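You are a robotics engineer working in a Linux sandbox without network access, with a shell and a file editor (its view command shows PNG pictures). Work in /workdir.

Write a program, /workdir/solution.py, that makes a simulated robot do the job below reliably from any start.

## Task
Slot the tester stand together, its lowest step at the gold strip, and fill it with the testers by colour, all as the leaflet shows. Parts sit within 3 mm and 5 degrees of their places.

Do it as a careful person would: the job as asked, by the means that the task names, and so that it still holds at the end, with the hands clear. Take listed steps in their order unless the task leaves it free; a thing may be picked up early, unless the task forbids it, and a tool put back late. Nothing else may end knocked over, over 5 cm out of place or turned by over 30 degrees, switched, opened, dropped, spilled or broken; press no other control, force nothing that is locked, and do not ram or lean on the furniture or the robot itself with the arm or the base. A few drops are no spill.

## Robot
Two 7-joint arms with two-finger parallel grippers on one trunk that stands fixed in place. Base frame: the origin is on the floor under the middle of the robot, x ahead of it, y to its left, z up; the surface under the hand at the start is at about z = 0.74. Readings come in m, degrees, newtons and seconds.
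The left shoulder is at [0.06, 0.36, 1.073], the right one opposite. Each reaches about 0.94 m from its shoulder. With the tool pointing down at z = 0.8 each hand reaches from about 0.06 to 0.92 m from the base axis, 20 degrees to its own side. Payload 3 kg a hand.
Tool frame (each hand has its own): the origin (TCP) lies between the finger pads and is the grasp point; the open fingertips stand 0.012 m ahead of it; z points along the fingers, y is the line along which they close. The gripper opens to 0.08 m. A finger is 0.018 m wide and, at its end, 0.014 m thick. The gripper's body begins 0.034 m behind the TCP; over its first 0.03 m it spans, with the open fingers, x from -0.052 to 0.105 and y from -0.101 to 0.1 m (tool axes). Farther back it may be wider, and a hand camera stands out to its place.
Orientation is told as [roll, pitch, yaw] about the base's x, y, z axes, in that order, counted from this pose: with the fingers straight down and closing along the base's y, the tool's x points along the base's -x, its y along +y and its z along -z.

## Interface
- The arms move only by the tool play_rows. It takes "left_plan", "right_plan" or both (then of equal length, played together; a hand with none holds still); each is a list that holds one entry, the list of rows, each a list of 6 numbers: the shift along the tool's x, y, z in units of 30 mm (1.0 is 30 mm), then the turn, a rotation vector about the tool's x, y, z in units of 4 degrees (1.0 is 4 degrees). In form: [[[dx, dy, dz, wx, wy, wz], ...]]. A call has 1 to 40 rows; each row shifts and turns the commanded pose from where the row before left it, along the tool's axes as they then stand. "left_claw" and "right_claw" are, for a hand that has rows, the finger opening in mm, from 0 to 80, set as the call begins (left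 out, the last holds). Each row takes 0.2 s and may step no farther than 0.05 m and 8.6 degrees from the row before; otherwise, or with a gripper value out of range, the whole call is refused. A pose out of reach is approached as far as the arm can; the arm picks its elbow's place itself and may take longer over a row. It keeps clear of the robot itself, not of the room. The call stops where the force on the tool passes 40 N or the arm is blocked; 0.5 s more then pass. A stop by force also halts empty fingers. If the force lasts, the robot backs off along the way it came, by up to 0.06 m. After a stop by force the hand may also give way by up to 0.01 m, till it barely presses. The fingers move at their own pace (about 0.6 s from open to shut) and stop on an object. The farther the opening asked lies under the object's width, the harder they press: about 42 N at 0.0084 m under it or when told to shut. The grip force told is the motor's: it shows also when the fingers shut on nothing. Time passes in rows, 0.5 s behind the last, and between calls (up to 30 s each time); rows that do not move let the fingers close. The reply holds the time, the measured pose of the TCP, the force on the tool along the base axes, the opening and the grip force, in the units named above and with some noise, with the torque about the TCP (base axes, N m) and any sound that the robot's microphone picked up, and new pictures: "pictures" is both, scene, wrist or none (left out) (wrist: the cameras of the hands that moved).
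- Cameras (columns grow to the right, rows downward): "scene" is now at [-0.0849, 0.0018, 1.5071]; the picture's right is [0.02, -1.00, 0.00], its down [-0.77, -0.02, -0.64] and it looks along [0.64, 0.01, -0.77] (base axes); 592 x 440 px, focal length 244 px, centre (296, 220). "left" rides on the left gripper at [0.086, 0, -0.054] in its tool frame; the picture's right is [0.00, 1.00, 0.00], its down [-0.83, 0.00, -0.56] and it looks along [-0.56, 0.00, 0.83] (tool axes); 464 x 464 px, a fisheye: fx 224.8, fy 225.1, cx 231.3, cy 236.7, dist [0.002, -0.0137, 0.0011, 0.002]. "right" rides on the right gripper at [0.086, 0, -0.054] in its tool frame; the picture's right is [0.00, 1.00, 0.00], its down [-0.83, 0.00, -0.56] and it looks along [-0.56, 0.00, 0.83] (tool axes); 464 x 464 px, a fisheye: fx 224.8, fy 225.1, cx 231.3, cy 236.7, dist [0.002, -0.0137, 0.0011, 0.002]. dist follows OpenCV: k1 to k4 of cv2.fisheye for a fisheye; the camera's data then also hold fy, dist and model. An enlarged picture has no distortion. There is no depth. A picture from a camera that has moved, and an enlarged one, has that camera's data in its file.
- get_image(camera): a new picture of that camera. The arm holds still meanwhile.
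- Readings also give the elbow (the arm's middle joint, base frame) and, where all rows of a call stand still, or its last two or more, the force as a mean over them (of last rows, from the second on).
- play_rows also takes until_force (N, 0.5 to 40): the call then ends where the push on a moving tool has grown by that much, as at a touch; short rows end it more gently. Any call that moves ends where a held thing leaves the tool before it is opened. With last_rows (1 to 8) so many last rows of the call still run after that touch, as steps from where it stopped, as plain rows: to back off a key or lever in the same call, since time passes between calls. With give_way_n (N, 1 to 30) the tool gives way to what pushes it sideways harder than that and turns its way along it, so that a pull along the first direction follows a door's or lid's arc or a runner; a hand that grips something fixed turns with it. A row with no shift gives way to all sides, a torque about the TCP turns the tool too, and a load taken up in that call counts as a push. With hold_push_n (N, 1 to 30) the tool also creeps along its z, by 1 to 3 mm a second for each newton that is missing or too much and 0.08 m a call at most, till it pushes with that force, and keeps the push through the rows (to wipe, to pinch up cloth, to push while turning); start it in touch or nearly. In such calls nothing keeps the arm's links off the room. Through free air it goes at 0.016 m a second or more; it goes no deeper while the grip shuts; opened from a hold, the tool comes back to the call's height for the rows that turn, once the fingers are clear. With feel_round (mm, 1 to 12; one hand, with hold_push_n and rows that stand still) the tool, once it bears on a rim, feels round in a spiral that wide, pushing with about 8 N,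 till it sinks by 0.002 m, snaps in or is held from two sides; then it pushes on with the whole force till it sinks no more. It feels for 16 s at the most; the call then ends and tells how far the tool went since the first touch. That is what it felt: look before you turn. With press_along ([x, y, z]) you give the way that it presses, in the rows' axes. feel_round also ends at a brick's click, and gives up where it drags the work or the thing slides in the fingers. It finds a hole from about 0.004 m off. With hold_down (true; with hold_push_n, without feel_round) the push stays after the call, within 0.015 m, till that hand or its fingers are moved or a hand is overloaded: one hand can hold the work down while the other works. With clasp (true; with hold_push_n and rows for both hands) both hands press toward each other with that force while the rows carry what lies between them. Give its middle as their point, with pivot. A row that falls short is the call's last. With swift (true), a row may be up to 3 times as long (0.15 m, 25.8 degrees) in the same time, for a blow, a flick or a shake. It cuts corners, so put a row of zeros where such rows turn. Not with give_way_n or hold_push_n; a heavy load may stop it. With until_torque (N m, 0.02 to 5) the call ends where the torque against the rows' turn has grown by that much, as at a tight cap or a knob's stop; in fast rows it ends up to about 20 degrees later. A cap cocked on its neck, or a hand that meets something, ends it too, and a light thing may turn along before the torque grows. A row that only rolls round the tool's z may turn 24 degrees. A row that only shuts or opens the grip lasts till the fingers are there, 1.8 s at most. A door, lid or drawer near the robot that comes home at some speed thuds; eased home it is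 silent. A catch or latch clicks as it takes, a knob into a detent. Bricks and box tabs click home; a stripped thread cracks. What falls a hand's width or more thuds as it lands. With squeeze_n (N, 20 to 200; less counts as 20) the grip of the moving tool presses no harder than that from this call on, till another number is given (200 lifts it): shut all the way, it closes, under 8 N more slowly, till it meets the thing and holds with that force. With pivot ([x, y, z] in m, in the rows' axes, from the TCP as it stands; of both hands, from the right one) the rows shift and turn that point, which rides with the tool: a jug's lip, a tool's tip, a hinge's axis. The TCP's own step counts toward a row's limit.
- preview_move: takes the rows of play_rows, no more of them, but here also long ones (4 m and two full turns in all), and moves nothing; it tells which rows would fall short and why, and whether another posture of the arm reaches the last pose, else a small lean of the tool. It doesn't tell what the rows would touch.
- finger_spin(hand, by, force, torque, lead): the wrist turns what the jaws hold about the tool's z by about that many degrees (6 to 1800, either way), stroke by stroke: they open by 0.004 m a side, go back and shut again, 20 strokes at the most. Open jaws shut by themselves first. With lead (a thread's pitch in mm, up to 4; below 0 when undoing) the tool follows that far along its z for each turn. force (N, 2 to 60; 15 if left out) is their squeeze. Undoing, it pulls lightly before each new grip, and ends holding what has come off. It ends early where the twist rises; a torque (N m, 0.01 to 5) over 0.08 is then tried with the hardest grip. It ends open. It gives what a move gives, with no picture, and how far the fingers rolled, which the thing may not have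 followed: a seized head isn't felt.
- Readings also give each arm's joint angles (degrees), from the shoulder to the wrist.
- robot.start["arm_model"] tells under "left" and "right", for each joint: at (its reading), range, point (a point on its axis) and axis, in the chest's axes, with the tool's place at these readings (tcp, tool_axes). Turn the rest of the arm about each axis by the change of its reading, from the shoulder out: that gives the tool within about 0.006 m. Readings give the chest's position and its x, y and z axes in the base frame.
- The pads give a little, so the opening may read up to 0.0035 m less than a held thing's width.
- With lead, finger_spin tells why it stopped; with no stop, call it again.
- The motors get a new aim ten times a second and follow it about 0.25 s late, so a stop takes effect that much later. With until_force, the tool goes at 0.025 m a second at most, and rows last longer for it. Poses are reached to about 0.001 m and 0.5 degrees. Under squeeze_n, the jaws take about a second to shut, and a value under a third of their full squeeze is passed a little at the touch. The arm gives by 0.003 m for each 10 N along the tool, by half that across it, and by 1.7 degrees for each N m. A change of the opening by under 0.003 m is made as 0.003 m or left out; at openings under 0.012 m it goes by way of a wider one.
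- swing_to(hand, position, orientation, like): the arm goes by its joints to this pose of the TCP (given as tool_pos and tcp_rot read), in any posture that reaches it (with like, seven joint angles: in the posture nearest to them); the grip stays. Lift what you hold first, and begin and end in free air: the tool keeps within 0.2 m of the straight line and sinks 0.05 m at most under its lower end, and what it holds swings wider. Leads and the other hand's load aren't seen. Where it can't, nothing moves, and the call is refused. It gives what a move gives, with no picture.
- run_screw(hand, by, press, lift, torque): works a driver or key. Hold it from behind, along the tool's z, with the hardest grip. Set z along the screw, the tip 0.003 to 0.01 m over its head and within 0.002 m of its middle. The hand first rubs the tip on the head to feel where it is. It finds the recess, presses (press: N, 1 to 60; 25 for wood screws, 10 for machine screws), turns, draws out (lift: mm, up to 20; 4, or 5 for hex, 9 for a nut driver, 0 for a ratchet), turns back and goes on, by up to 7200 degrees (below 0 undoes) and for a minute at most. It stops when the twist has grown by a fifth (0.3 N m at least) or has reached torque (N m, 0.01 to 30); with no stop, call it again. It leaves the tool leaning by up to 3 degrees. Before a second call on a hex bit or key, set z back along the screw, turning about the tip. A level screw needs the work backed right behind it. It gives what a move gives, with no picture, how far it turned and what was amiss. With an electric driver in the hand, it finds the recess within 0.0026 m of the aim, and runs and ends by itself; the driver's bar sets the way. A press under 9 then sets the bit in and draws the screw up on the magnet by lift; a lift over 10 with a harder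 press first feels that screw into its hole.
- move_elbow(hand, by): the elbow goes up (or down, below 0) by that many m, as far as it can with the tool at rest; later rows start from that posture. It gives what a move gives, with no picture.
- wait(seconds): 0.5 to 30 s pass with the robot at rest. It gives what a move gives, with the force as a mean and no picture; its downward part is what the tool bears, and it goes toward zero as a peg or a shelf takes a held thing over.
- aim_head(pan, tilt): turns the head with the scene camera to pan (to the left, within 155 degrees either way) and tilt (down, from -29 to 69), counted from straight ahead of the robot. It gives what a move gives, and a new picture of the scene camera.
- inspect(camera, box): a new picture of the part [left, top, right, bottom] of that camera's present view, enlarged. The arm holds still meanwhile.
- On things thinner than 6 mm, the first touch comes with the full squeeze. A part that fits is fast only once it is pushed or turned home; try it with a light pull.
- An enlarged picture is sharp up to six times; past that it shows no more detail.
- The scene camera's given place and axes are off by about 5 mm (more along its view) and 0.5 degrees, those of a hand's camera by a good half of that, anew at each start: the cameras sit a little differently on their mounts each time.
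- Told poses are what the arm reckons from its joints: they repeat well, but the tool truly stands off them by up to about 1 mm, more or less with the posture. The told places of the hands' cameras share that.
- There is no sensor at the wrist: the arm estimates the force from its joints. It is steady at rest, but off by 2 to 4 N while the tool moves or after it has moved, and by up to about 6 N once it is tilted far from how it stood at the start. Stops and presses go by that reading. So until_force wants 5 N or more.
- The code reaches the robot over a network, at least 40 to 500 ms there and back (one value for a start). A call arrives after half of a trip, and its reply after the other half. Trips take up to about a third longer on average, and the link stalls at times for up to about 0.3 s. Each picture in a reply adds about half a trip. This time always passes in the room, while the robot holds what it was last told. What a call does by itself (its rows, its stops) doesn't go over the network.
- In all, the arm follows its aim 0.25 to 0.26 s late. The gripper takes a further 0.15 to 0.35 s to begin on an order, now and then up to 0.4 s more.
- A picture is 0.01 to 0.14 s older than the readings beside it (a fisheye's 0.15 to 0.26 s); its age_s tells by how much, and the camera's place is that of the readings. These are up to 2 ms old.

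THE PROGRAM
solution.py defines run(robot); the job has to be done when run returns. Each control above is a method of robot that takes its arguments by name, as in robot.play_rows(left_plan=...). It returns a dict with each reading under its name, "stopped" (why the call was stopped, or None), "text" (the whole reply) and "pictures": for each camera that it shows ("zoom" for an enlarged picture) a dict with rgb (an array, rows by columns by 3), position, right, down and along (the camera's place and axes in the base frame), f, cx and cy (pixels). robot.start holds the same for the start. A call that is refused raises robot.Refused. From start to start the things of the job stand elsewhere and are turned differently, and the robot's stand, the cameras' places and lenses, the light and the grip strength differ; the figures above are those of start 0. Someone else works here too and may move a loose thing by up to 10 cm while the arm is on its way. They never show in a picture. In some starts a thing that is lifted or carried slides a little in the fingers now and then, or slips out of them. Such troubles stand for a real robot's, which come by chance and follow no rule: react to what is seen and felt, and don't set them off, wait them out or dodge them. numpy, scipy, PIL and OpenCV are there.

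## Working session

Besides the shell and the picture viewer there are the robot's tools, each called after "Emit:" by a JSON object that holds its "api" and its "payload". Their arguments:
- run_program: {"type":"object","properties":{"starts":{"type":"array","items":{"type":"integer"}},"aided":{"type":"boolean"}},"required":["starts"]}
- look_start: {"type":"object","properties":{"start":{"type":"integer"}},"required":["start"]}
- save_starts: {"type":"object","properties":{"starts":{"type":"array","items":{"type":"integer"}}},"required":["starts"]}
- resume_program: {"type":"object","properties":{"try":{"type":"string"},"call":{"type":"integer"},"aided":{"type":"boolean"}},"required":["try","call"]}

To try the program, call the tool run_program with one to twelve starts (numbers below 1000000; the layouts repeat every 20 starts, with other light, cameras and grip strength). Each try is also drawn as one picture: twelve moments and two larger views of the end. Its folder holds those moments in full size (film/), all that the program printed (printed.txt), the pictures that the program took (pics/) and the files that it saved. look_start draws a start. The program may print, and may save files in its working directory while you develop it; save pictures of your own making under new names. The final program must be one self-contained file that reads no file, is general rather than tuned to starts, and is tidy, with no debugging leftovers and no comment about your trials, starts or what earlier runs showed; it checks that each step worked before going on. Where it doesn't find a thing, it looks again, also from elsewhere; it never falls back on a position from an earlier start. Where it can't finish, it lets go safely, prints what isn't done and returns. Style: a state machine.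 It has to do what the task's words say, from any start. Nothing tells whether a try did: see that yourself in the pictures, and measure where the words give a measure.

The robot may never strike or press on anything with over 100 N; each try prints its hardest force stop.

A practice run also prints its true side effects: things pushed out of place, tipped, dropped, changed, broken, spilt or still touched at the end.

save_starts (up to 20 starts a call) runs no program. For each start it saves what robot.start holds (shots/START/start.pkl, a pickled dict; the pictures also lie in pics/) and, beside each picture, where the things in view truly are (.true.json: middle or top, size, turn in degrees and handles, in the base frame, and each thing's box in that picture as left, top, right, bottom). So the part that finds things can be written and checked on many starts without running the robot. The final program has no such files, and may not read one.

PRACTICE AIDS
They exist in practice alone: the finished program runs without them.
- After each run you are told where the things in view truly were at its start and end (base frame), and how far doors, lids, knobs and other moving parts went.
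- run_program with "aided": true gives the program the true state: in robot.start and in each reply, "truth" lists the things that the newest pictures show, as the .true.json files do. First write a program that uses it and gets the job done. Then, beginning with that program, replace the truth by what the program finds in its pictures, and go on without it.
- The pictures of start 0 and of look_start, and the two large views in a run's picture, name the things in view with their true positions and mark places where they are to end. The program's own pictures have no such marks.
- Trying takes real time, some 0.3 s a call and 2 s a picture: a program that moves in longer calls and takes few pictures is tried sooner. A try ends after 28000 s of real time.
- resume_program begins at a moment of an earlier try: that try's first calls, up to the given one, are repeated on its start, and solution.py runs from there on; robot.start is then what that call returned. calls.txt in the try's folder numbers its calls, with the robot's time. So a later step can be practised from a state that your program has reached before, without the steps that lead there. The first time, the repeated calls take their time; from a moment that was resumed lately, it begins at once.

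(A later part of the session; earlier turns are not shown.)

```bash
cd /workdir && wc -l src/*.py && cat src/70_job.py
```

```text
   99 src/00_head.py
  228 src/10_shapes.py
  239 src/20_vision.py
  146 src/25_finding.py
   87 src/30_kinematics.py
  132 src/40_arms.py
  319 src/50_world.py
  243 src/60_planning.py
  442 src/70_job.py
 1935 total

# ---------------------------------------------------------------------------------------------------
# The job
# ---------------------------------------------------------------------------------------------------

MOST_STEPS = 120    # for the whole job
DRAG_PUSH = 16      # N on the plinth while it is drawn over the table
SEARCH_SPOTS = ((400, -480), (400, 480), (640, -520), (640, 520), (400, -170), (400, 170), (720, -170), (720, 170))
HOME_WITHIN = 4.0   # how far over its seat a thing may be let go
# For a thing that has caught: its shift in each next try, along it and across it.
RETRY_SHIFTS = ((0, 0), (0, 0), (0, 1), (0, -1), (1.2, 0), (-1.2, 0), (0, 2), (0, -2), (2.2, 0), (-2.2, 0))


class Job:
    """A state machine: each state is a method that returns the next one."""

    def __init__(self, robot):
        self.link = Link(robot)
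        self.left, self.right = self.arms = [Arm(self.link, side) for side in ("left", "right")]
        self.world = World()
        self.planner = Planner(self.world, self.arms)
        self.head_eye = View(robot.start["pictures"]["scene"]).eye
        self.scene_correction = np.eye(4)
        self.plan = None
        self.workplace = None  # where the plinth is to be drawn
        self.surveyed = False
        self.doubted = []      # the testers that were looked at again after the stand was filled
        self.steps = 0

    def run(self):
        state = self.survey
        while state:
            try:
                state = state()
            except (Stopped, self.link.robot.Refused):
                state = self.recover

    # -- States -------------------------------------------------------------------------------------

    def survey(self):
        """Find the things from the head, and set all three cameras right against the plinth."""
        world = self.world
        whole, *scene = self.scene_views()
        world.table = table_outline(whole)
        for thing in (world.plinth, world.rack, world.leaflet):
            world.find(thing, scene)
        if world.plinth.local is None and not self.look_for([world.plinth]):
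            return self.finish
        for arm in self.arms:
            self.calibrate(arm)
        self.scene_correction, _ = fit_camera([scene], world.plinth.pose, (5, 5, 7, 0.5, 0.5, 0.5), 0.3, world.solids([world.plinth]))
        for thing in world.things[1:]:
            world.find(thing, scene)
        self.look_for(world.missing(), from_head=False)
        self.workplace = self.planner.workplace()
        self.surveyed = True
        return self.choose

    def choose(self):
        """Plan the next step."""
        world, planner = self.world, self.planner
        world.note_losses()
        self.plan, waiting = None, world.waiting()
        self.steps += 1
        if self.steps > MOST_STEPS or waiting and waiting[0].failures >= MOST_FAILURES:
            return self.finish
        if not waiting:
            return self.review
        thing, sign, free = waiting[0], world.sign, self.free_arms()
        for held in world.held():
            if held is thing or held is not sign:
                return self.choose_for_held(held, held is thing and self.workplace is None)
        if thing.local is None:
            return self.search
        if self.workplace is not None:
            way = planner.plinth_way(self.workplace, planner.plan_drag(self.workplace, free)[1])
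            return self.clear(way, 12, world.loose_testers(), free) or self.draw_plinth
        if thing is world.brace and sign.parent is world.rack:
            self.plan = planner.plan(sign, free, [])
            return self.take if self.plan else self.failed(thing)
        self.plan = planner.plan_seating(thing, free)
        if self.plan:
            return self.take
        others = [tester for tester in world.loose_testers() if tester is not thing]
        self.plan = planner.plan_seating(thing, self.arms, others)
        if self.plan and self.plan.arm not in free:
            return self.hand_over
        if self.plan:
            return self.clear(planner.hand_space(self.plan), 30, others, free) or self.failed(thing)
        thing.failures += 1
        if not thing.is_round or max(planner.seating_room(thing, arm, [world.plinth.pose])[0] for arm in free) < LEAST_ROOM:
            self.workplace = planner.workplace()
            return self.choose
        reach = planner.plan(thing, free, [], ignoring=others)
        return self.set_aside(thing, free) or reach and self.clear(planner.hand_space(reach), 30, others, free) or self.choose

    def choose_for_held(self, thing, seating):
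        """Plan where a thing that is in the fingers goes."""
        planner = self.planner
        self.plan = planner.plan_held(thing, planner.seat_goals(thing), True) if seating else None
        if self.plan:
            return self.put
        thing.failures += seating
        if thing is self.world.sign:
            return self.hand_over
        self.plan = planner.plan_held(thing, planner.spare_goals(thing), False)
        return self.lay_down if self.plan else self.finish

    def clear(self, space, gap, testers, arms):
        """Plan to set aside a tester that is within gap of the points in space, the nearest first; None if none can be."""
        gaps = {tester: clearance(space, moved(tester.shape.solids, tester.pose)) for tester in testers}
        for tester in sorted(testers, key=gaps.get):
            if gaps[tester] < gap and self.set_aside(tester, arms, space):
                return self.take
        return None

    def set_aside(self, thing, arms, keep_clear=()):
        """Plan to put a tester elsewhere on the table: out of the way, or where an arm can take it; None if it can't be."""
        self.plan = self.planner.plan(thing, arms, self.planner.spare_goals(thing, keep_clear))
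        return self.take if self.plan else None

    def failed(self, thing):
        thing.failures += 1
        if self.plan and self.plan.thing is thing:
            thing.bad_tries += ((self.plan.arm, self.plan.grip, self.plan.turn),)
        return self.choose

    def search(self):
        """Look all over the table for the next thing."""
        thing = self.world.waiting()[0]
        if not self.look_for([thing]):
            thing.failures += MOST_FAILURES // 3
        return self.choose

    def relocate(self):
        """The plinth or the rack doesn't show where it was: look for both from the head."""
        world, views = self.world, self.scene_views()[1:]
        for base in (world.plinth, world.rack):
            world.find_loaded(base, views, world.measure(base, views))
        return self.failed(self.plan.thing)

    def draw_plinth(self):
        """Draw the plinth over the table by one of its slots, to where all its seats are in reach."""
        world, plinth = self.world, self.world.plinth
        arm, hook = self.planner.plan_drag(self.workplace, self.free_arms())
        plinth.failures += 1
        if not arm or plinth.failures > MOST_FAILURES:
            self.workplace = None
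            return self.choose
        hover = raised(plinth.pose @ hook, 110)
        self.park(self.other(arm))
        self.travel(arm, hover)
        view = arm.look(hover, opening=80)
        if world.track_around(self.workplace[:3, 3], view, plinth) and distance(raised(plinth.pose @ hook, 110), hover) < 10:
            arm.glide(raised(plinth.pose @ hook, 12), step=25, rest=1)
            arm.glide(raised(plinth.pose @ hook, -3), until_force=8)
            arm.drag((self.workplace - plinth.pose)[:2, 3], DRAG_PUSH)
            plinth.set(shift(*(arm.pose - plinth.pose @ hook)[:2, 3]) @ plinth.pose)
            world.track(plinth, arm.look(raised(arm.aim, 100)))
        self.workplace = self.planner.workplace()
        return self.choose

    def take(self):
        """Look at the thing from close above, grip it and lift it."""
        world, plan = self.world, self.plan
        arm, thing = plan.arm, plan.thing
        self.park(self.other(arm))
        hover = self.hover_over(plan)
        self.travel(arm, hover)
        view = arm.look(hover, opening=plan.grip.opening)
        if not world.track_around(hover[:3, 3], view, thing.parent or thing):
            if thing.parent is world.rack:
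                return self.relocate
            thing.forget()
            return self.failed(thing)
        if distance(self.hover_over(plan), hover) > 15 or not self.planner.is_clear(plan) or not self.grasp(plan):
            return self.failed(thing)
        arm.glide(raised(arm.aim, 25), step=10)
        return self.choose if plan.goal is None else self.put if plan.seating else self.lay_down

    def hand_over(self):
        """Pass the sign to the other hand."""
        sign = self.world.sign
        giver, taker = sign.parent, self.other(sign.parent)
        meeting = shift(470, 0, 960) @ turn(z=90 if giver is self.right else -90)
        self.park(taker)
        self.travel(giver, meeting @ inverse(sign.local))
        if not self.world.measure_hold(sign, self.with_side_view(giver.look(meeting @ inverse(sign.local)), giver, sign)):
            return self.failed(sign)
        plan = Plan(sign, taker, sign.grips[0], 180)
        hover = self.hover_over(plan)
        self.travel(taker, hover @ shift(z=-60))
        view = taker.look(hover, opening=plan.grip.opening)
        hand = moved(fingers(giver.gap) + PALM, giver.pose)
        sign.set(fit_pose(SIGN, [view], sign.pose, (2, 2, 1.5, 0.3, 0.5, 0.5), hand).pose, giver)
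        leaver = taker
        if self.grasp(plan):
            giver.set_fingers(plan.grip.opening + 10)
            leaver = giver
        leaver.glide(leaver.aim @ shift(z=-100))
        self.park(leaver)
        return self.choose if leaver is giver else self.failed(sign)

    def put(self):
        """Carry the thing over its seat, line it up by the camera, slide it down and let go."""
        world, plan = self.world, self.plan
        arm, thing = plan.arm, plan.thing
        self.park(self.other(arm))
        goal = expected = world.plinth.pose @ plan.goal
        self.travel(arm, raised(goal, thing.depth + 40) @ inverse(thing.local))
        for stage in range(2):
            low = raised(goal, thing.depth + 14) @ inverse(thing.local)
            if stage:
                arm.glide(raised(low, arm.aim[2, 3] - low[2, 3]), raised(low, 20), step=30)
                arm.glide(low, until_force=9)
            view = arm.look()
            if not world.track(world.plinth, view):
                return self.relocate
            if thing is world.brace and world.note_perched(world.cheeks, view):
                return self.failed(thing)
            if not world.measure_hold(thing, self.with_side_view(view, arm, thing)):
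                return self.failed(thing)
            goal = world.measure_seat(thing, plan.goal, view)
            if distance(goal, expected) > 12:
                return self.failed(thing)
        height = self.slide_in(plan, goal)
        if height > HOME_WITHIN:
            thing.catches += 1
            if height < thing.depth:  # set straight again, it comes out without lifting what it is caught in
                arm.glide(raised(goal, height) @ inverse(thing.local), until_force=9)
            arm.glide(raised(arm.aim, thing.depth + 20), step=10)
            return self.failed(thing)
        arm.set_fingers(plan.grip.release)
        thing.parent, thing.local = world.plinth, plan.goal
        return self.check

    def check(self):
        """Back away and see whether the thing stands in its seat."""
        world, plan = self.world, self.plan
        arm, thing = plan.arm, plan.thing
        for _ in range(2):
            view = arm.look(raised(arm.aim, 55), step=20)
            world.track(world.plinth, view)
            fit = world.measure_seated(thing, self.with_side_view(view, arm, thing))
            if fit.quality > 0.45 and thing.is_seated_at(fit.pose):
                return self.choose
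        if fit.quality > 0.45:
            thing.set(fit.pose)
        else:
            thing.forget()
        return self.failed(thing)

    def review(self):
        """Look the filled stand over with all three cameras, and go closer to a tester that doesn't show in its seat."""
        world = self.world
        seated = [thing for thing in world.testers if thing.parent is world.plinth]
        for arm in self.arms:
            self.park(arm)
        views = [self.stand_view(arm, seated) for arm in (None, *self.arms)]
        for thing in seated:
            fit = world.measure_seated(thing, views)
            if thing not in self.doubted and not (fit.quality > 0.5 and thing.is_seated_at(fit.pose)):
                self.doubted.append(thing)
                self.plan = plan = self.planner.plan_seating(thing, self.arms, seated)
                if plan:
                    self.travel(plan.arm, raised(world.plinth.pose @ plan.goal @ plan.grip.tool, 45))
                    return self.check
        return self.finish

    def lay_down(self):
        """Stand the held thing on the table, or back in the rack."""
        plan, rack = self.plan, self.world.rack
        arm, thing = plan.arm, plan.thing
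        self.park(self.other(arm))
        self.travel(arm, raised(plan.goal, thing.depth + 40) @ inverse(thing.local))
        self.world.measure_hold(thing, [arm.look()])
        if arm.is_empty:
            return self.failed(thing)
        arm.glide(*[raised(plan.goal, thing.depth + height) @ inverse(thing.local) for height in (40, 6)], step=30)
        arm.glide(raised(plan.goal, -4) @ inverse(thing.local), until_force=9)
        arm.set_fingers(plan.grip.release)
        thing.set(plan.goal, rack if clearance(plan.goal[None, :3, 3], moved(RACK.solids, rack.pose)) < 1 else None)
        arm.glide(raised(arm.aim, 55), step=20)
        return self.choose

    def recover(self):
        """After a stop or a refusal: see what the hands still hold, and start the step anew."""
        self.steps += 5
        for arm in self.arms:
            arm.aim = arm.pose
        if self.steps > MOST_STEPS + 20:
            return self.report
        if not self.surveyed:
            return self.survey if self.steps < MOST_STEPS else self.finish
        return self.failed(self.plan.thing) if self.plan else self.choose

    def finish(self):
        """Set down what the hands still hold, and take them away."""
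        self.world.note_losses()
        for thing in self.world.held():
            self.plan = self.planner.plan_held(thing, self.planner.spare_goals(thing), False)
            if self.plan:
                return self.lay_down
        for arm in self.arms:
            self.park(arm)
        return self.report

    def report(self):
        undone = [thing.name for thing in self.world.unseated()]
        print("Not done: " + ", ".join(undone) if undone else "The stand is built and filled.")

    # -- Moves --------------------------------------------------------------------------------------

    def other(self, arm):
        return self.right if arm is self.left else self.left

    def free_arms(self):
        return [arm for arm in self.arms if not self.world.children(arm)]

    def travel(self, arm, goal):
        """Rise, and swing over to a pose at or above the goal."""
        if distance(arm.aim, goal) > 3 or angle_between(arm.aim, goal) > 2:
            for _ in range(3):  # the arm picks its own posture as it rises, and the swings depend on that
                start, swings = self.planner.route(arm, goal)
                if distance(start, arm.aim) < 2:
                    break
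                arm.glide(start)
            for poses, joints in swings:
                arm.swing(poses, joints)

    def park(self, arm):
        """Take a hand to its own side, from where its camera overlooks the table."""
        side = 1 if arm is self.left else -1
        yaw = 42 if self.world.children(arm) else 72  # a held board hides what lies straight ahead
        pose = tool_pose((360, side * 600, 1130), -side * yaw, 28)
        if distance(arm.aim, pose) > 10:
            self.travel(arm, pose)

    def hover_over(self, plan):
        """The pose over the grip at which the fingertips are well above the thing and any tester."""
        top = max(apply(plan.thing.pose, plan.thing.shape.skin)[:, 2].max() - 40 * (plan.thing.shape is CHEEK), TABLE_Z + 90)
        return raised(plan.pick, top + 30 - plan.pick[2, 3])

    def grasp(self, plan):
        """Go down from the hover and shut the fingers; tells whether they hold the thing."""
        arm, grip, hover = plan.arm, plan.grip, self.hover_over(plan)
        arm.glide(hover, raised(plan.pick, min(36, hover[2, 3] - plan.pick[2, 3])), step=25)
        arm.glide(plan.pick, until_force=10)
        if distance(arm.pose, plan.pick) < 4:
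            arm.set_fingers(0)
            if abs(arm.gap + 0.8 - grip.width) < 2.5:
                plan.thing.hold(arm, grip, plan.thing.pose @ turn(z=plan.turn))
                return True
            arm.set_fingers(grip.opening)
        arm.glide(hover)
        return False

    def slide_in(self, plan, goal):
        """Lower the held thing to its goal; tells how far short of that it stays."""
        arm, thing = plan.arm, plan.thing
        aside = shift(*RETRY_SHIFTS[thing.catches % len(RETRY_SHIFTS)])
        way = [*(thing.entry or [shift(z=thing.depth + 6)]), shift(z=-2.5)]
        way = [goal @ aside @ pose @ inverse(thing.local) for pose in way]
        arm.glide(way[0], rest=1)
        arm.glide(*way[1:], until_force=14 if thing in self.world.shelves else 9)
        height = self.height_left(arm, thing, goal)
        if HOME_WITHIN < height < thing.depth + 3 and thing.is_round:
            arm.feel_for_pocket()
        elif HOME_WITHIN < height < thing.bite:
            arm.glide(raised(goal, -4) @ inverse(thing.local), until_force=22)
        else:
            return height
        return self.height_left(arm, thing, goal)

    def height_left(self, arm, thing, goal):
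        """How far a held thing stands over its goal; a flat part is measured anew, since it may turn in the fingers."""
        if arm.is_empty or not (thing.is_round or self.world.measure_hold(thing, self.with_side_view(arm.look(), arm, thing))):
            return np.inf
        return thing.height_over(thing.pose, goal)

    # -- Looks --------------------------------------------------------------------------------------

    def head_view(self):
        return View(self.link.call("aim_head", pan=0, tilt=50)["pictures"]["scene"], self.scene_correction)

    def scene_views(self):
        """The head's whole view, and the table's left and right half enlarged, with the arms out of the way."""
        for arm in self.arms:
            self.park(arm)
        whole = self.head_view()
        halves = [np.array([(200, y, TABLE_Z) for y in ys] + [(950, y, 900) for y in ys]) for ys in ((-20, 580), (-580, 20))]
        return [whole] + [self.link.close_up("scene", whole, half) for half in halves]

    def stand_view(self, arm, things, hand=()):
        """The stand and the things, enlarged from afar by an arm's camera or (None) by the head's."""
        whole = arm.look() if arm else self.head_view()
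        points = np.concatenate([apply(thing.pose, 1.1 * thing.shape.skin) for thing in (*things, self.world.plinth)])
        return self.world.align(self.link.close_up(arm.side if arm else "scene", whole, points, [*hand, *whole.hand]))

    def with_side_view(self, view, arm, thing):
        """An upright board is edge-on to the hand that works it: add a view from the head or the other hand."""
        if thing not in self.world.racked:
            return [view]
        other, pose = self.other(arm), thing.pose
        eyes = {None: self.head_eye, other: other.pose[:3, 3]}
        looker = max(eyes, key=lambda looker: abs(unit(eyes[looker] - pose[:3, 3]) @ pose[:3, 1]))
        return [view, self.stand_view(looker, [thing], arm.solids)]

    def look_at(self, arm, point, yaw, height):
        self.park(self.other(arm))
        self.travel(arm, self.planner.viewpoint(arm, point, yaw, height))
        return arm.look()

    def look_for(self, things, from_head=True):
        """Look from the head and then from place after place, till the things are found; tells whether they are."""
        for spot in [None] * from_head + list(SEARCH_SPOTS):
            if all(thing.local is not None for thing in things):
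                break
            if spot is None:
                views = self.scene_views()[1:]
            else:
                arm = self.left if spot[1] > 0 else self.right
                views = [self.look_at(self.other(arm) if self.world.children(arm) else arm, spot, 0, 270)]
            for thing in self.world.missing():
                self.world.find(thing, views)
        return all(thing.local is not None for thing in things)

    def calibrate(self, arm):
        """Set a hand's camera right by looking at the plinth from three sides."""
        plinth = self.world.plinth
        for height in (200, 230, 180):
            shots = [[self.look_at(arm, plinth.pose[:3, 3], yaw, height)] for yaw in (-40, 40, 120)]
            correction, fit = fit_camera(shots, plinth.pose, (4, 4, 4, 0.4, 0.4, 0.4), 8, self.world.solids([plinth]))
            if fit.quality > 0.85:
                arm.camera_correction = correction
                plinth.set(fit.pose)
                return
            self.world.find(plinth, shots[-1])


def run(robot):
    Job(robot).run()
```

```bash
cd /workdir && cat src/00_head.py src/50_world.py
```

```text
"""Slot the tester stand together and fill it with the testers, as its leaflet shows.

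The job runs as a state machine (class Job). Things are found by their colours and then measured by
fitting their edges in the pictures; each one is measured again in the fingers and in its seat.
Lengths are in millimetres and angles in degrees; a pose is a 4 x 4 matrix in the base frame.
"""
from dataclasses import dataclass
from functools import cache, cached_property

import cv2
import numpy as np
from scipy.optimize import least_squares
from scipy.spatial import cKDTree
from scipy.spatial.transform import Rotation

TABLE_Z = 740.0


# ---------------------------------------------------------------------------------------------------
# Poses
# ---------------------------------------------------------------------------------------------------

def frame(position=(0, 0, 0), axes=None):
    pose = np.eye(4)
    pose[:3, 3] = position
    if axes is not None:
        pose[:3, :3] = axes
    return pose


def shift(x=0.0, y=0.0, z=0.0):
    return frame((x, y, z))


def turn(x=0.0, y=0.0, z=0.0):
    """A turn by a rotation vector."""
    return frame(axes=Rotation.from_rotvec([x, y, z], degrees=True).as_matrix())


def nudge(change):
    """The pose for six numbers: a shift and a rotation vector."""
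    return shift(*change[:3]) @ turn(*change[3:6])


def change_of(pose):
    """The six numbers of a pose; the reverse of nudge."""
    return np.r_[pose[:3, 3], Rotation.from_matrix(pose[:3, :3]).as_rotvec(degrees=True)]


def inverse(pose):
    return frame(-pose[:3, :3].T @ pose[:3, 3], pose[:3, :3].T)


def apply(pose, points):
    return np.asarray(points, float) @ pose[:3, :3].T + pose[:3, 3]


def yaw_of(pose):
    """How far a pose is turned about the vertical, judged by its y axis."""
    return np.degrees(np.arctan2(-pose[0, 1], pose[1, 1]))


def tilt_of(pose):
    return np.degrees(np.arccos(np.clip(pose[2, 2], -1, 1)))


def raised(pose, height):
    return shift(z=height) @ pose


def distance(a, b):
    return float(np.linalg.norm(a[:3, 3] - b[:3, 3]))


def angle_between(a, b):
    return float(np.linalg.norm(change_of(inverse(a) @ b)[3:]))


def unit(vectors):
    vectors = np.asarray(vectors, float)
    return vectors / np.maximum(np.linalg.norm(vectors, axis=-1, keepdims=True), 1e-9)


def grid(*axes):
    return np.stack(np.meshgrid(*axes, indexing="ij"), -1).reshape(-1, len(axes))


def slab(x0, x1, y0, y1, z, step=22):
    return grid(*[np.linspace(a, b, int((b - a) / step) + 1) for a, b in ((x0, x1), (y0, y1))], [z])


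def circle(radius, count=24, centre=(0, 0)):
    angles = np.arange(count) * 2 * np.pi / count
    return np.c_[np.cos(angles), np.sin(angles)] * radius + centre


def rectangle(x0, x1, y0, y1):
    return np.array([(x0, y0), (x1, y0), (x1, y1), (x0, y1)], float)


# ---------------------------------------------------------------------------------------------------
# The things of the job, and where they are
# ---------------------------------------------------------------------------------------------------

# The leaflet's steps from the top one down, each from left to right as seen from the gold strip.
LEAFLET_ROWS = (
    ("spray", SPRAY, BOTTLE_POCKETS, ("pink", "purple", "teal", "black")),
    ("dropper", DROPPER, BOTTLE_POCKETS, ("brown", "red", "orange", "blue")),
    ("pot", POT, POT_POCKETS, ("white", "yellow", "green")),
)
TESTER_MATERIALS = {"black": "black sign", "brown": "brown walnut"}
POCKET_FLOOR = 4
SEATED_WITHIN = 5.5  # the most that any point of a seated thing may seem to stand too high
UPRIGHT_WITHIN = 7   # and the most that it may seem to lean
MOST_FAILURES = 12   # for one thing


@dataclass
class Grip:
    tool: np.ndarray  # the tool's pose in the thing's frame
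    width: float      # the gap between the fingers when they hold it
    opening: float    # the gap while they go round it
    cost: float = 0.0
    lying: bool = False  # whether it is for a tester on its side

    @property
    def release(self):
        return self.width + (6 if self.lying else 8)

    def squared(self, local):
        """A thing's pose in the fingers, set midway between the pads and square to them."""
        return nudge(change_of(local @ self.tool) * (1, 0, 1, 0, 1, 0)) @ inverse(self.tool)


@dataclass(eq=False)
class Thing:
    name: str
    shape: Shape
    looks: Looks = None
    grips: list = ()
    turns: tuple = (0,)       # turns about its upright axis that leave it the same
    seat: np.ndarray = None   # its place on the plinth
    depth: float = 0.0        # how far it slides down into that place
    bite: float = 0.0         # the last stretch of that, over which it can no longer catch
    supports: tuple = ()      # the things that take it there
    entry: tuple = ()         # poses, counted from the seat, by which it goes in
    parent: object = None     # the plinth, the rack or the arm that bears it; None on the table
    local: np.ndarray = None  # its pose on the parent; None while it is not found
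    fallen: Looks = None      # how a tester shows on its side
    grip: Grip = None         # how the fingers hold it
    grasped: np.ndarray = None  # its pose in the fingers when they shut, or after it last slid in them
    failures: int = 0         # steps with it that went wrong
    bad_tries: tuple = ()     # the arm, grip and turn of each of those
    catches: int = 0          # times that it caught on its way in

    @property
    def pose(self):
        return self.local if self.parent is None else self.parent.pose @ self.local

    @property
    def is_round(self):
        return isinstance(self.shape, Turned)

    @property
    def is_lying(self):
        return self.is_round and tilt_of(self.pose) > 45

    def set(self, pose, parent=None):
        self.parent, self.local = parent, pose if parent is None else inverse(parent.pose) @ pose

    def hold(self, arm, grip, pose):
        self.parent, self.grip = arm, grip
        self.local = self.grasped = grip.squared(inverse(arm.pose) @ pose)

    def forget(self):
        self.parent = self.local = None

    def height_over(self, pose, goal):
        """How far the thing at pose stands over the goal, at its worst point."""
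        points = np.zeros((1, 3)) if self.is_round else self.shape.skin
        return float((apply(pose, points) - apply(goal, points))[:, 2].max())

    def is_seated_at(self, pose):
        """Whether a thing that was put in its seat stands right at the measured pose."""
        return self.height_over(pose, self.pose) < SEATED_WITHIN and tilt_of(pose) < UPRIGHT_WITHIN


def corner_first(along, height, tilt):
    """A cheek tipped over the front corner of its tenon."""
    return shift(along - 80, 0, height - 14) @ turn(y=-tilt) @ shift(80, 0, 14)


def make_parts(plinth):
    """The stand's parts, in the order in which they go on."""
    cheek_grips = [Grip(tool_pose((along, 0, height), yaw, lean), 9, 26, cost) for along, height, yaw, lean, cost in
                   ((31, 64, 0, 20, 0), (24, 70, 0, 11, 0.5), (24, 76, 0, 20, 1.2), (24, 76, 0, 30, 1.4), (24, 76, 180, -24, 1.6))]
    # The corner dips into the slot and slides up to its end; then the rest of the tenon is sure to fit.
    entry = (corner_first(4, 20, 4), corner_first(4, 8, 4), corner_first(-1.2, 8, 4), corner_first(-1.2, 7, 0))
    cheeks = tuple(Thing(f"{side} cheek", CHEEK, None, cheek_grips, (0,), shift(x, 5) @ turn(z=90), 14, 10, (plinth,), entry)
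                   for side, x in (("left", -CHEEK_X), ("right", CHEEK_X)))
    brace_grips = [Grip(tool_pose((-50, 0, 30), 0, lean), 6, 24, abs(lean) / 50) for lean in (0, 12, -10)]
    brace = Thing("cross brace", BRACE, None, brace_grips, (0, 180), shift(0, 10, 12), 40, 16, cheeks)
    sign_grips = [Grip(tool_pose((-55, 0, 89), 0, 20), 6, 24)]
    sign = Thing("header sign", SIGN, None, sign_grips, (0, 180), shift(0, 92, 99), 36, 10, cheeks)
    shelves = []
    for name, (middle, height) in zip(("pot shelf", "middle shelf", "top shelf"), STEPS):
        shape, webs = (POT_SHELF, (-32, 32)) if name == "pot shelf" else (BOTTLE_SHELF, (0, -50, 50))
        grips = [Grip(tool_pose((x, 0, 17.2), 90), 26.5, 35, abs(x) / 100) for x in webs]
        shelves.append(Thing(name, shape, shelf_looks(shape), grips, (0, 180), shift(0, middle + 5, height), 12, 8, cheeks))
    return [*cheeks, brace, *shelves, sign]


def tester_grips(shape):
    """By the cap from above; on its side, aslant by the cap to stand it up, or across the body to lay it elsewhere."""
    (height, width), slants = ((31, 39.5), (36, 48)) if shape is POT else ((69.5, 18.5), (45, 55))
    grips = [Grip(tool_pose((x, 0, height), 0, lean), width, width + 13, cost)
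             for x, lean, cost in ((0, 20, 0), (0, 28, 0.2), (0, 10, 0.25), (0, 0, 0.5), (-5, 45, 1.6), (0, -35, 1.6))]
    grips += [Grip(tool_pose((-3, 0, height + (3 if shape is POT else 1)), 0, lean), width, width + 13, 0, True) for lean in slants]
    body = 2 * shape.radius - 0.5
    return grips + [Grip(tool_pose((-3, 0, 0.35 * shape.height + 5), *lean), body, body + 13, 0, True) for lean in ((0, 90), (180, -90))]


def make_testers(shelves):
    """The testers, in the order in which they go in."""
    testers = []
    for (kind, shape, pockets, colours), shelf in zip(LEAFLET_ROWS, shelves[::-1]):
        for x, colour in zip(pockets, colours):
            materials = TESTER_MATERIALS.get(colour, colour)
            testers.append(Thing(f"{colour} {kind}", shape, tester_looks(shape, materials), tester_grips(shape),
                                 tuple(range(0, 360, 15)), shelf.seat @ shift(x, 0, POCKET_FLOOR), 12 - POCKET_FLOOR, 0, (shelf,),
                                 fallen=lying_looks(shape, materials)))
    return testers


class World:
    """What is known of the table, kept up to date from the pictures."""

    def __init__(self):
        self.plinth = Thing("plinth", PLINTH, PLINTH_LOOKS)
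        self.rack = Thing("rack", RACK, RACK_LOOKS)
        self.leaflet = Thing("leaflet", LEAFLET, LEAFLET_LOOKS)
        self.parts = make_parts(self.plinth)
        self.cheeks, self.brace, self.shelves, self.sign = self.parts[:2], self.parts[2], self.parts[3:6], self.parts[6]
        self.racked = [*self.cheeks, self.brace, self.sign]
        self.testers = make_testers(self.shelves)
        self.things = [self.plinth, self.rack, self.leaflet] + self.parts + self.testers
        self.table = None  # the outline of the table's top

    def children(self, parent):
        return [thing for thing in self.things if thing.parent is parent and thing.local is not None]

    def missing(self):
        return [thing for thing in self.things if thing.local is None]

    def unseated(self):
        return [thing for thing in self.parts + self.testers if thing.parent is not self.plinth]

    def waiting(self):
        """What is still to be seated, in order; a tester that was given up doesn't hold up the others."""
        return [thing for thing in self.unseated() if not (thing.is_round and thing.failures >= MOST_FAILURES)]

    def held(self):
        return [thing for thing in self.things if isinstance(thing.parent, Arm)]

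    def note_losses(self):
        for thing in self.held():
            if thing.parent.is_empty:
                thing.forget()

    def frame_of(self, root):
        """The root with the flat parts that it bears."""
        return [root] + [child for child in self.children(root) if not child.is_round]

    def loose_testers(self):
        return [thing for thing in self.children(None) if thing.is_round]

    def solids(self, without=()):
        return [solid for thing in self.things if thing.local is not None and thing not in without
                for solid in moved(thing.shape.solids, thing.pose)]

    def on_table(self, points, margin):
        return all(cv2.pointPolygonTest(self.table, (float(x), float(y)), True) > margin for x, y, *_ in points)

    def fit_group(self, members, root, views, prior, jumps=2):
        """Measure the pose of root by the edges of members, which are root itself or things that it bears."""
        shape = Shape()
        for member in members:
            shape.add(member.shape, inverse(root.pose) @ member.pose)
        return fit_pose(shape, views, root.pose, prior, self.solids(members), jumps=jumps)

    def measure(self, thing, views, within=5.0):
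        """Measure a thing that stands on the table, with all that it bears."""
        if thing.is_round:
            return fit_pose(thing.shape, views, thing.pose, (within, within, 0, 0, 0, 0), self.solids([thing]))
        return self.fit_group(self.frame_of(thing), thing, views, (within, within, 0, 0, 0, 1 + within / 5), 2 + (within > 10))

    def align(self, view):
        """Set a far camera right against the stand, for one picture."""
        fit = self.fit_group(self.frame_of(self.plinth), self.plinth, [view], (3, 3, 3, 0.1, 0.1, 0.2))
        if fit.quality > 0.5:
            view.pose = self.plinth.pose @ inverse(fit.pose) @ view.pose
        return view

    def measure_seat(self, thing, seat, view):
        """Where a thing's seat is, judged by the parts that take it."""
        members = thing.supports if thing.is_round else self.frame_of(self.plinth)
        fit = self.fit_group(members, self.plinth, [view], (1.2, 1.2, 1.2, 0, 0, 0.3), jumps=1)
        return (fit.pose if fit.quality > 0.4 else self.plinth.pose) @ seat

    def measure_hold(self, thing, views):
        """Measure how a thing sits in the fingers; tells whether the pictures show it there."""
        arm, blockers, best = thing.parent, self.solids([thing]), None
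        if arm.is_empty:
            return False
        start, pivot = arm.pose @ thing.grasped, inverse(thing.grasped)
        for drop, slide, twist in ((0, 1.2, 0.5), (6, 5, 2), (18, 5, 2), (6, 10, 14)):
            fit = fit_pose(thing.shape, views, raised(start, -drop), (slide, 1, slide, 0.5, twist, 0.5), blockers, pivot)
            if best is None or fit.beats(best):
                best = fit
            if best.quality > 0.85:
                break
        thing.set(best.pose, arm)
        square = thing.grip.squared(thing.local)
        if best.quality > 0.5 and (distance(best.pose, start) > 3 or angle_between(best.pose, start) > 1.5):
            thing.grasped = square
        if len(views) > 1:  # how it lies across the fingers is for the hand's own camera to tell
            across = (0, 0.8, 0, 0.2, 0, 0.2)
            thing.set(fit_pose(thing.shape, views[:1], arm.pose @ square, across, blockers, inverse(square), jumps=1).pose, arm)
        return best.quality > 0.3

    def measure_seated(self, thing, views):
        """Measure a thing that should be in its seat, but may be perched on it or lean out of it."""
        blockers, half = self.solids([thing]), thing.depth / 2
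        fit = fit_pose(thing.shape, views, thing.pose, (1.5, 1.5, 3, 1, 1, 1), blockers)
        others = []
        if fit.quality < 0.85:
            others += [fit_pose(thing.shape, views, raised(thing.pose, half), (3, 3, half, 2, 3, 1), blockers, jumps=3)]
        if fit.quality < 0.6 and thing.is_round:
            others += [fit_pose(thing.shape, views, raised(thing.pose, half) @ turn(*lean), (2, 2, 2, 5, 5, 0), blockers, jumps=3)
                       for lean in circle(20, 8)]
        other = max(others, key=lambda other: other.quality, default=fit)
        return other if other.beats(fit) else fit

    def note_perched(self, things, view):
        """Count seated things as loose again where they show lifted out of their seats; tells whether any does."""
        for thing in things:
            fit = self.measure_seated(thing, [view])
            if fit.quality > 0.55 and not thing.is_seated_at(fit.pose):
                thing.set(fit.pose)
        return any(thing.parent is not self.plinth for thing in things)

    def find(self, thing, views, near=None):
        """Look for a thing on the table, or on its part near a pose; tells whether it was found."""
        if thing in self.racked:
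            return thing.local is not None or self.find_in_slot(thing, views)
        area = self.table if near is None else overlap(self.table, rectangle(-150, 150, -150, 150) + near[:2, 3])
        blockers = self.solids([thing] + self.children(thing))
        found = thing.looks.find(views, blockers, area)
        if thing.fallen and (not found or found[0][0] < 0.6):
            found += [(0.85 * merit, pose) for merit, pose in thing.fallen.find(views, blockers, area)]
        if thing in self.shelves:
            found = [(merit, pose) for merit, pose in found if shelf_kind(views, pose) is thing.shape]
        merit, pose = max(found, key=lambda item: item[0], default=(0, None))
        if merit < 0.3:
            return False
        thing.set(pose)
        if thing is self.rack:
            for part, (_, slot) in zip(self.racked, RACK_SLOTS):
                if part.local is None:
                    part.parent, part.local = thing, slot
        return True

    def find_in_slot(self, thing, views):
        """See whether a board that left the fingers has dropped back into the rack."""
        if self.rack.local is not None:
            slot = self.rack.pose @ RACK_SLOTS[self.racked.index(thing)][1]
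            fit = fit_pose(thing.shape, views, slot, (8, 1.5, 4, 2, 2, 0.5), self.solids())
            if fit.quality > 0.55:
                thing.set(fit.pose, self.rack)
        return thing.local is not None

    def track(self, thing, view, least_shown=0.0):
        """Follow a thing that stands on the table in a new picture; tells whether the picture shows it."""
        fit = self.measure(thing, [view])
        if fit.count < 25 or fit.shown < least_shown:
            return False
        if thing.is_lying:
            return self.find(thing, [view], near=thing.pose)
        if fit.quality < 0.6 and not thing.is_round:
            wide = self.measure(thing, [view], within=16)
            fit = wide if wide.beats(fit) else fit
        by_colour = thing.is_round and thing.pose[2, 3] < TABLE_Z + 20  # testers on the table differ by that alone
        if fit.quality > 0.5 and (not by_colour or thing.looks.score([view], fit.pose, self.solids([thing])) > 0.3):
            thing.set(fit.pose)
            return True
        if thing in (self.plinth, self.rack):
            return self.find_loaded(thing, [view], fit)
        return self.find(thing, [view], near=thing.pose)

    def find_loaded(self, thing, views, here):
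        """Look all round its last place for the plinth or the rack, with what it bears; here is its fit at that place."""
        former, fits = thing.pose, []
        by_colour = thing.looks.find(views, self.solids([thing] + self.children(thing)), self.table)
        for start in [shift(*offset) @ former for offset in np.r_[circle(40, 6), circle(80, 12)]] + [pose for _, pose in by_colour]:
            thing.set(start)
            fits.append(self.measure(thing, views, within=20))
        fit = max(fits, key=lambda fit: fit.quality ** 3 * fit.count)
        fit = fit if fit.quality > 0.55 and fit.beats(here) else here
        thing.set(fit.pose if fit.quality > 0.4 else former)
        return fit.quality > 0.4

    def track_around(self, point, view, target):
        """Follow the target and what stands near the point; tells whether the picture shows the target."""
        shown = self.track(target, view)
        for thing in self.children(None):
            if thing not in (target, self.leaflet) and np.linalg.norm(thing.pose[:2, 3] - point[:2]) < 200:
                self.track(thing, view, least_shown=0.7 if thing.is_round else 0.3)
        return shown
```

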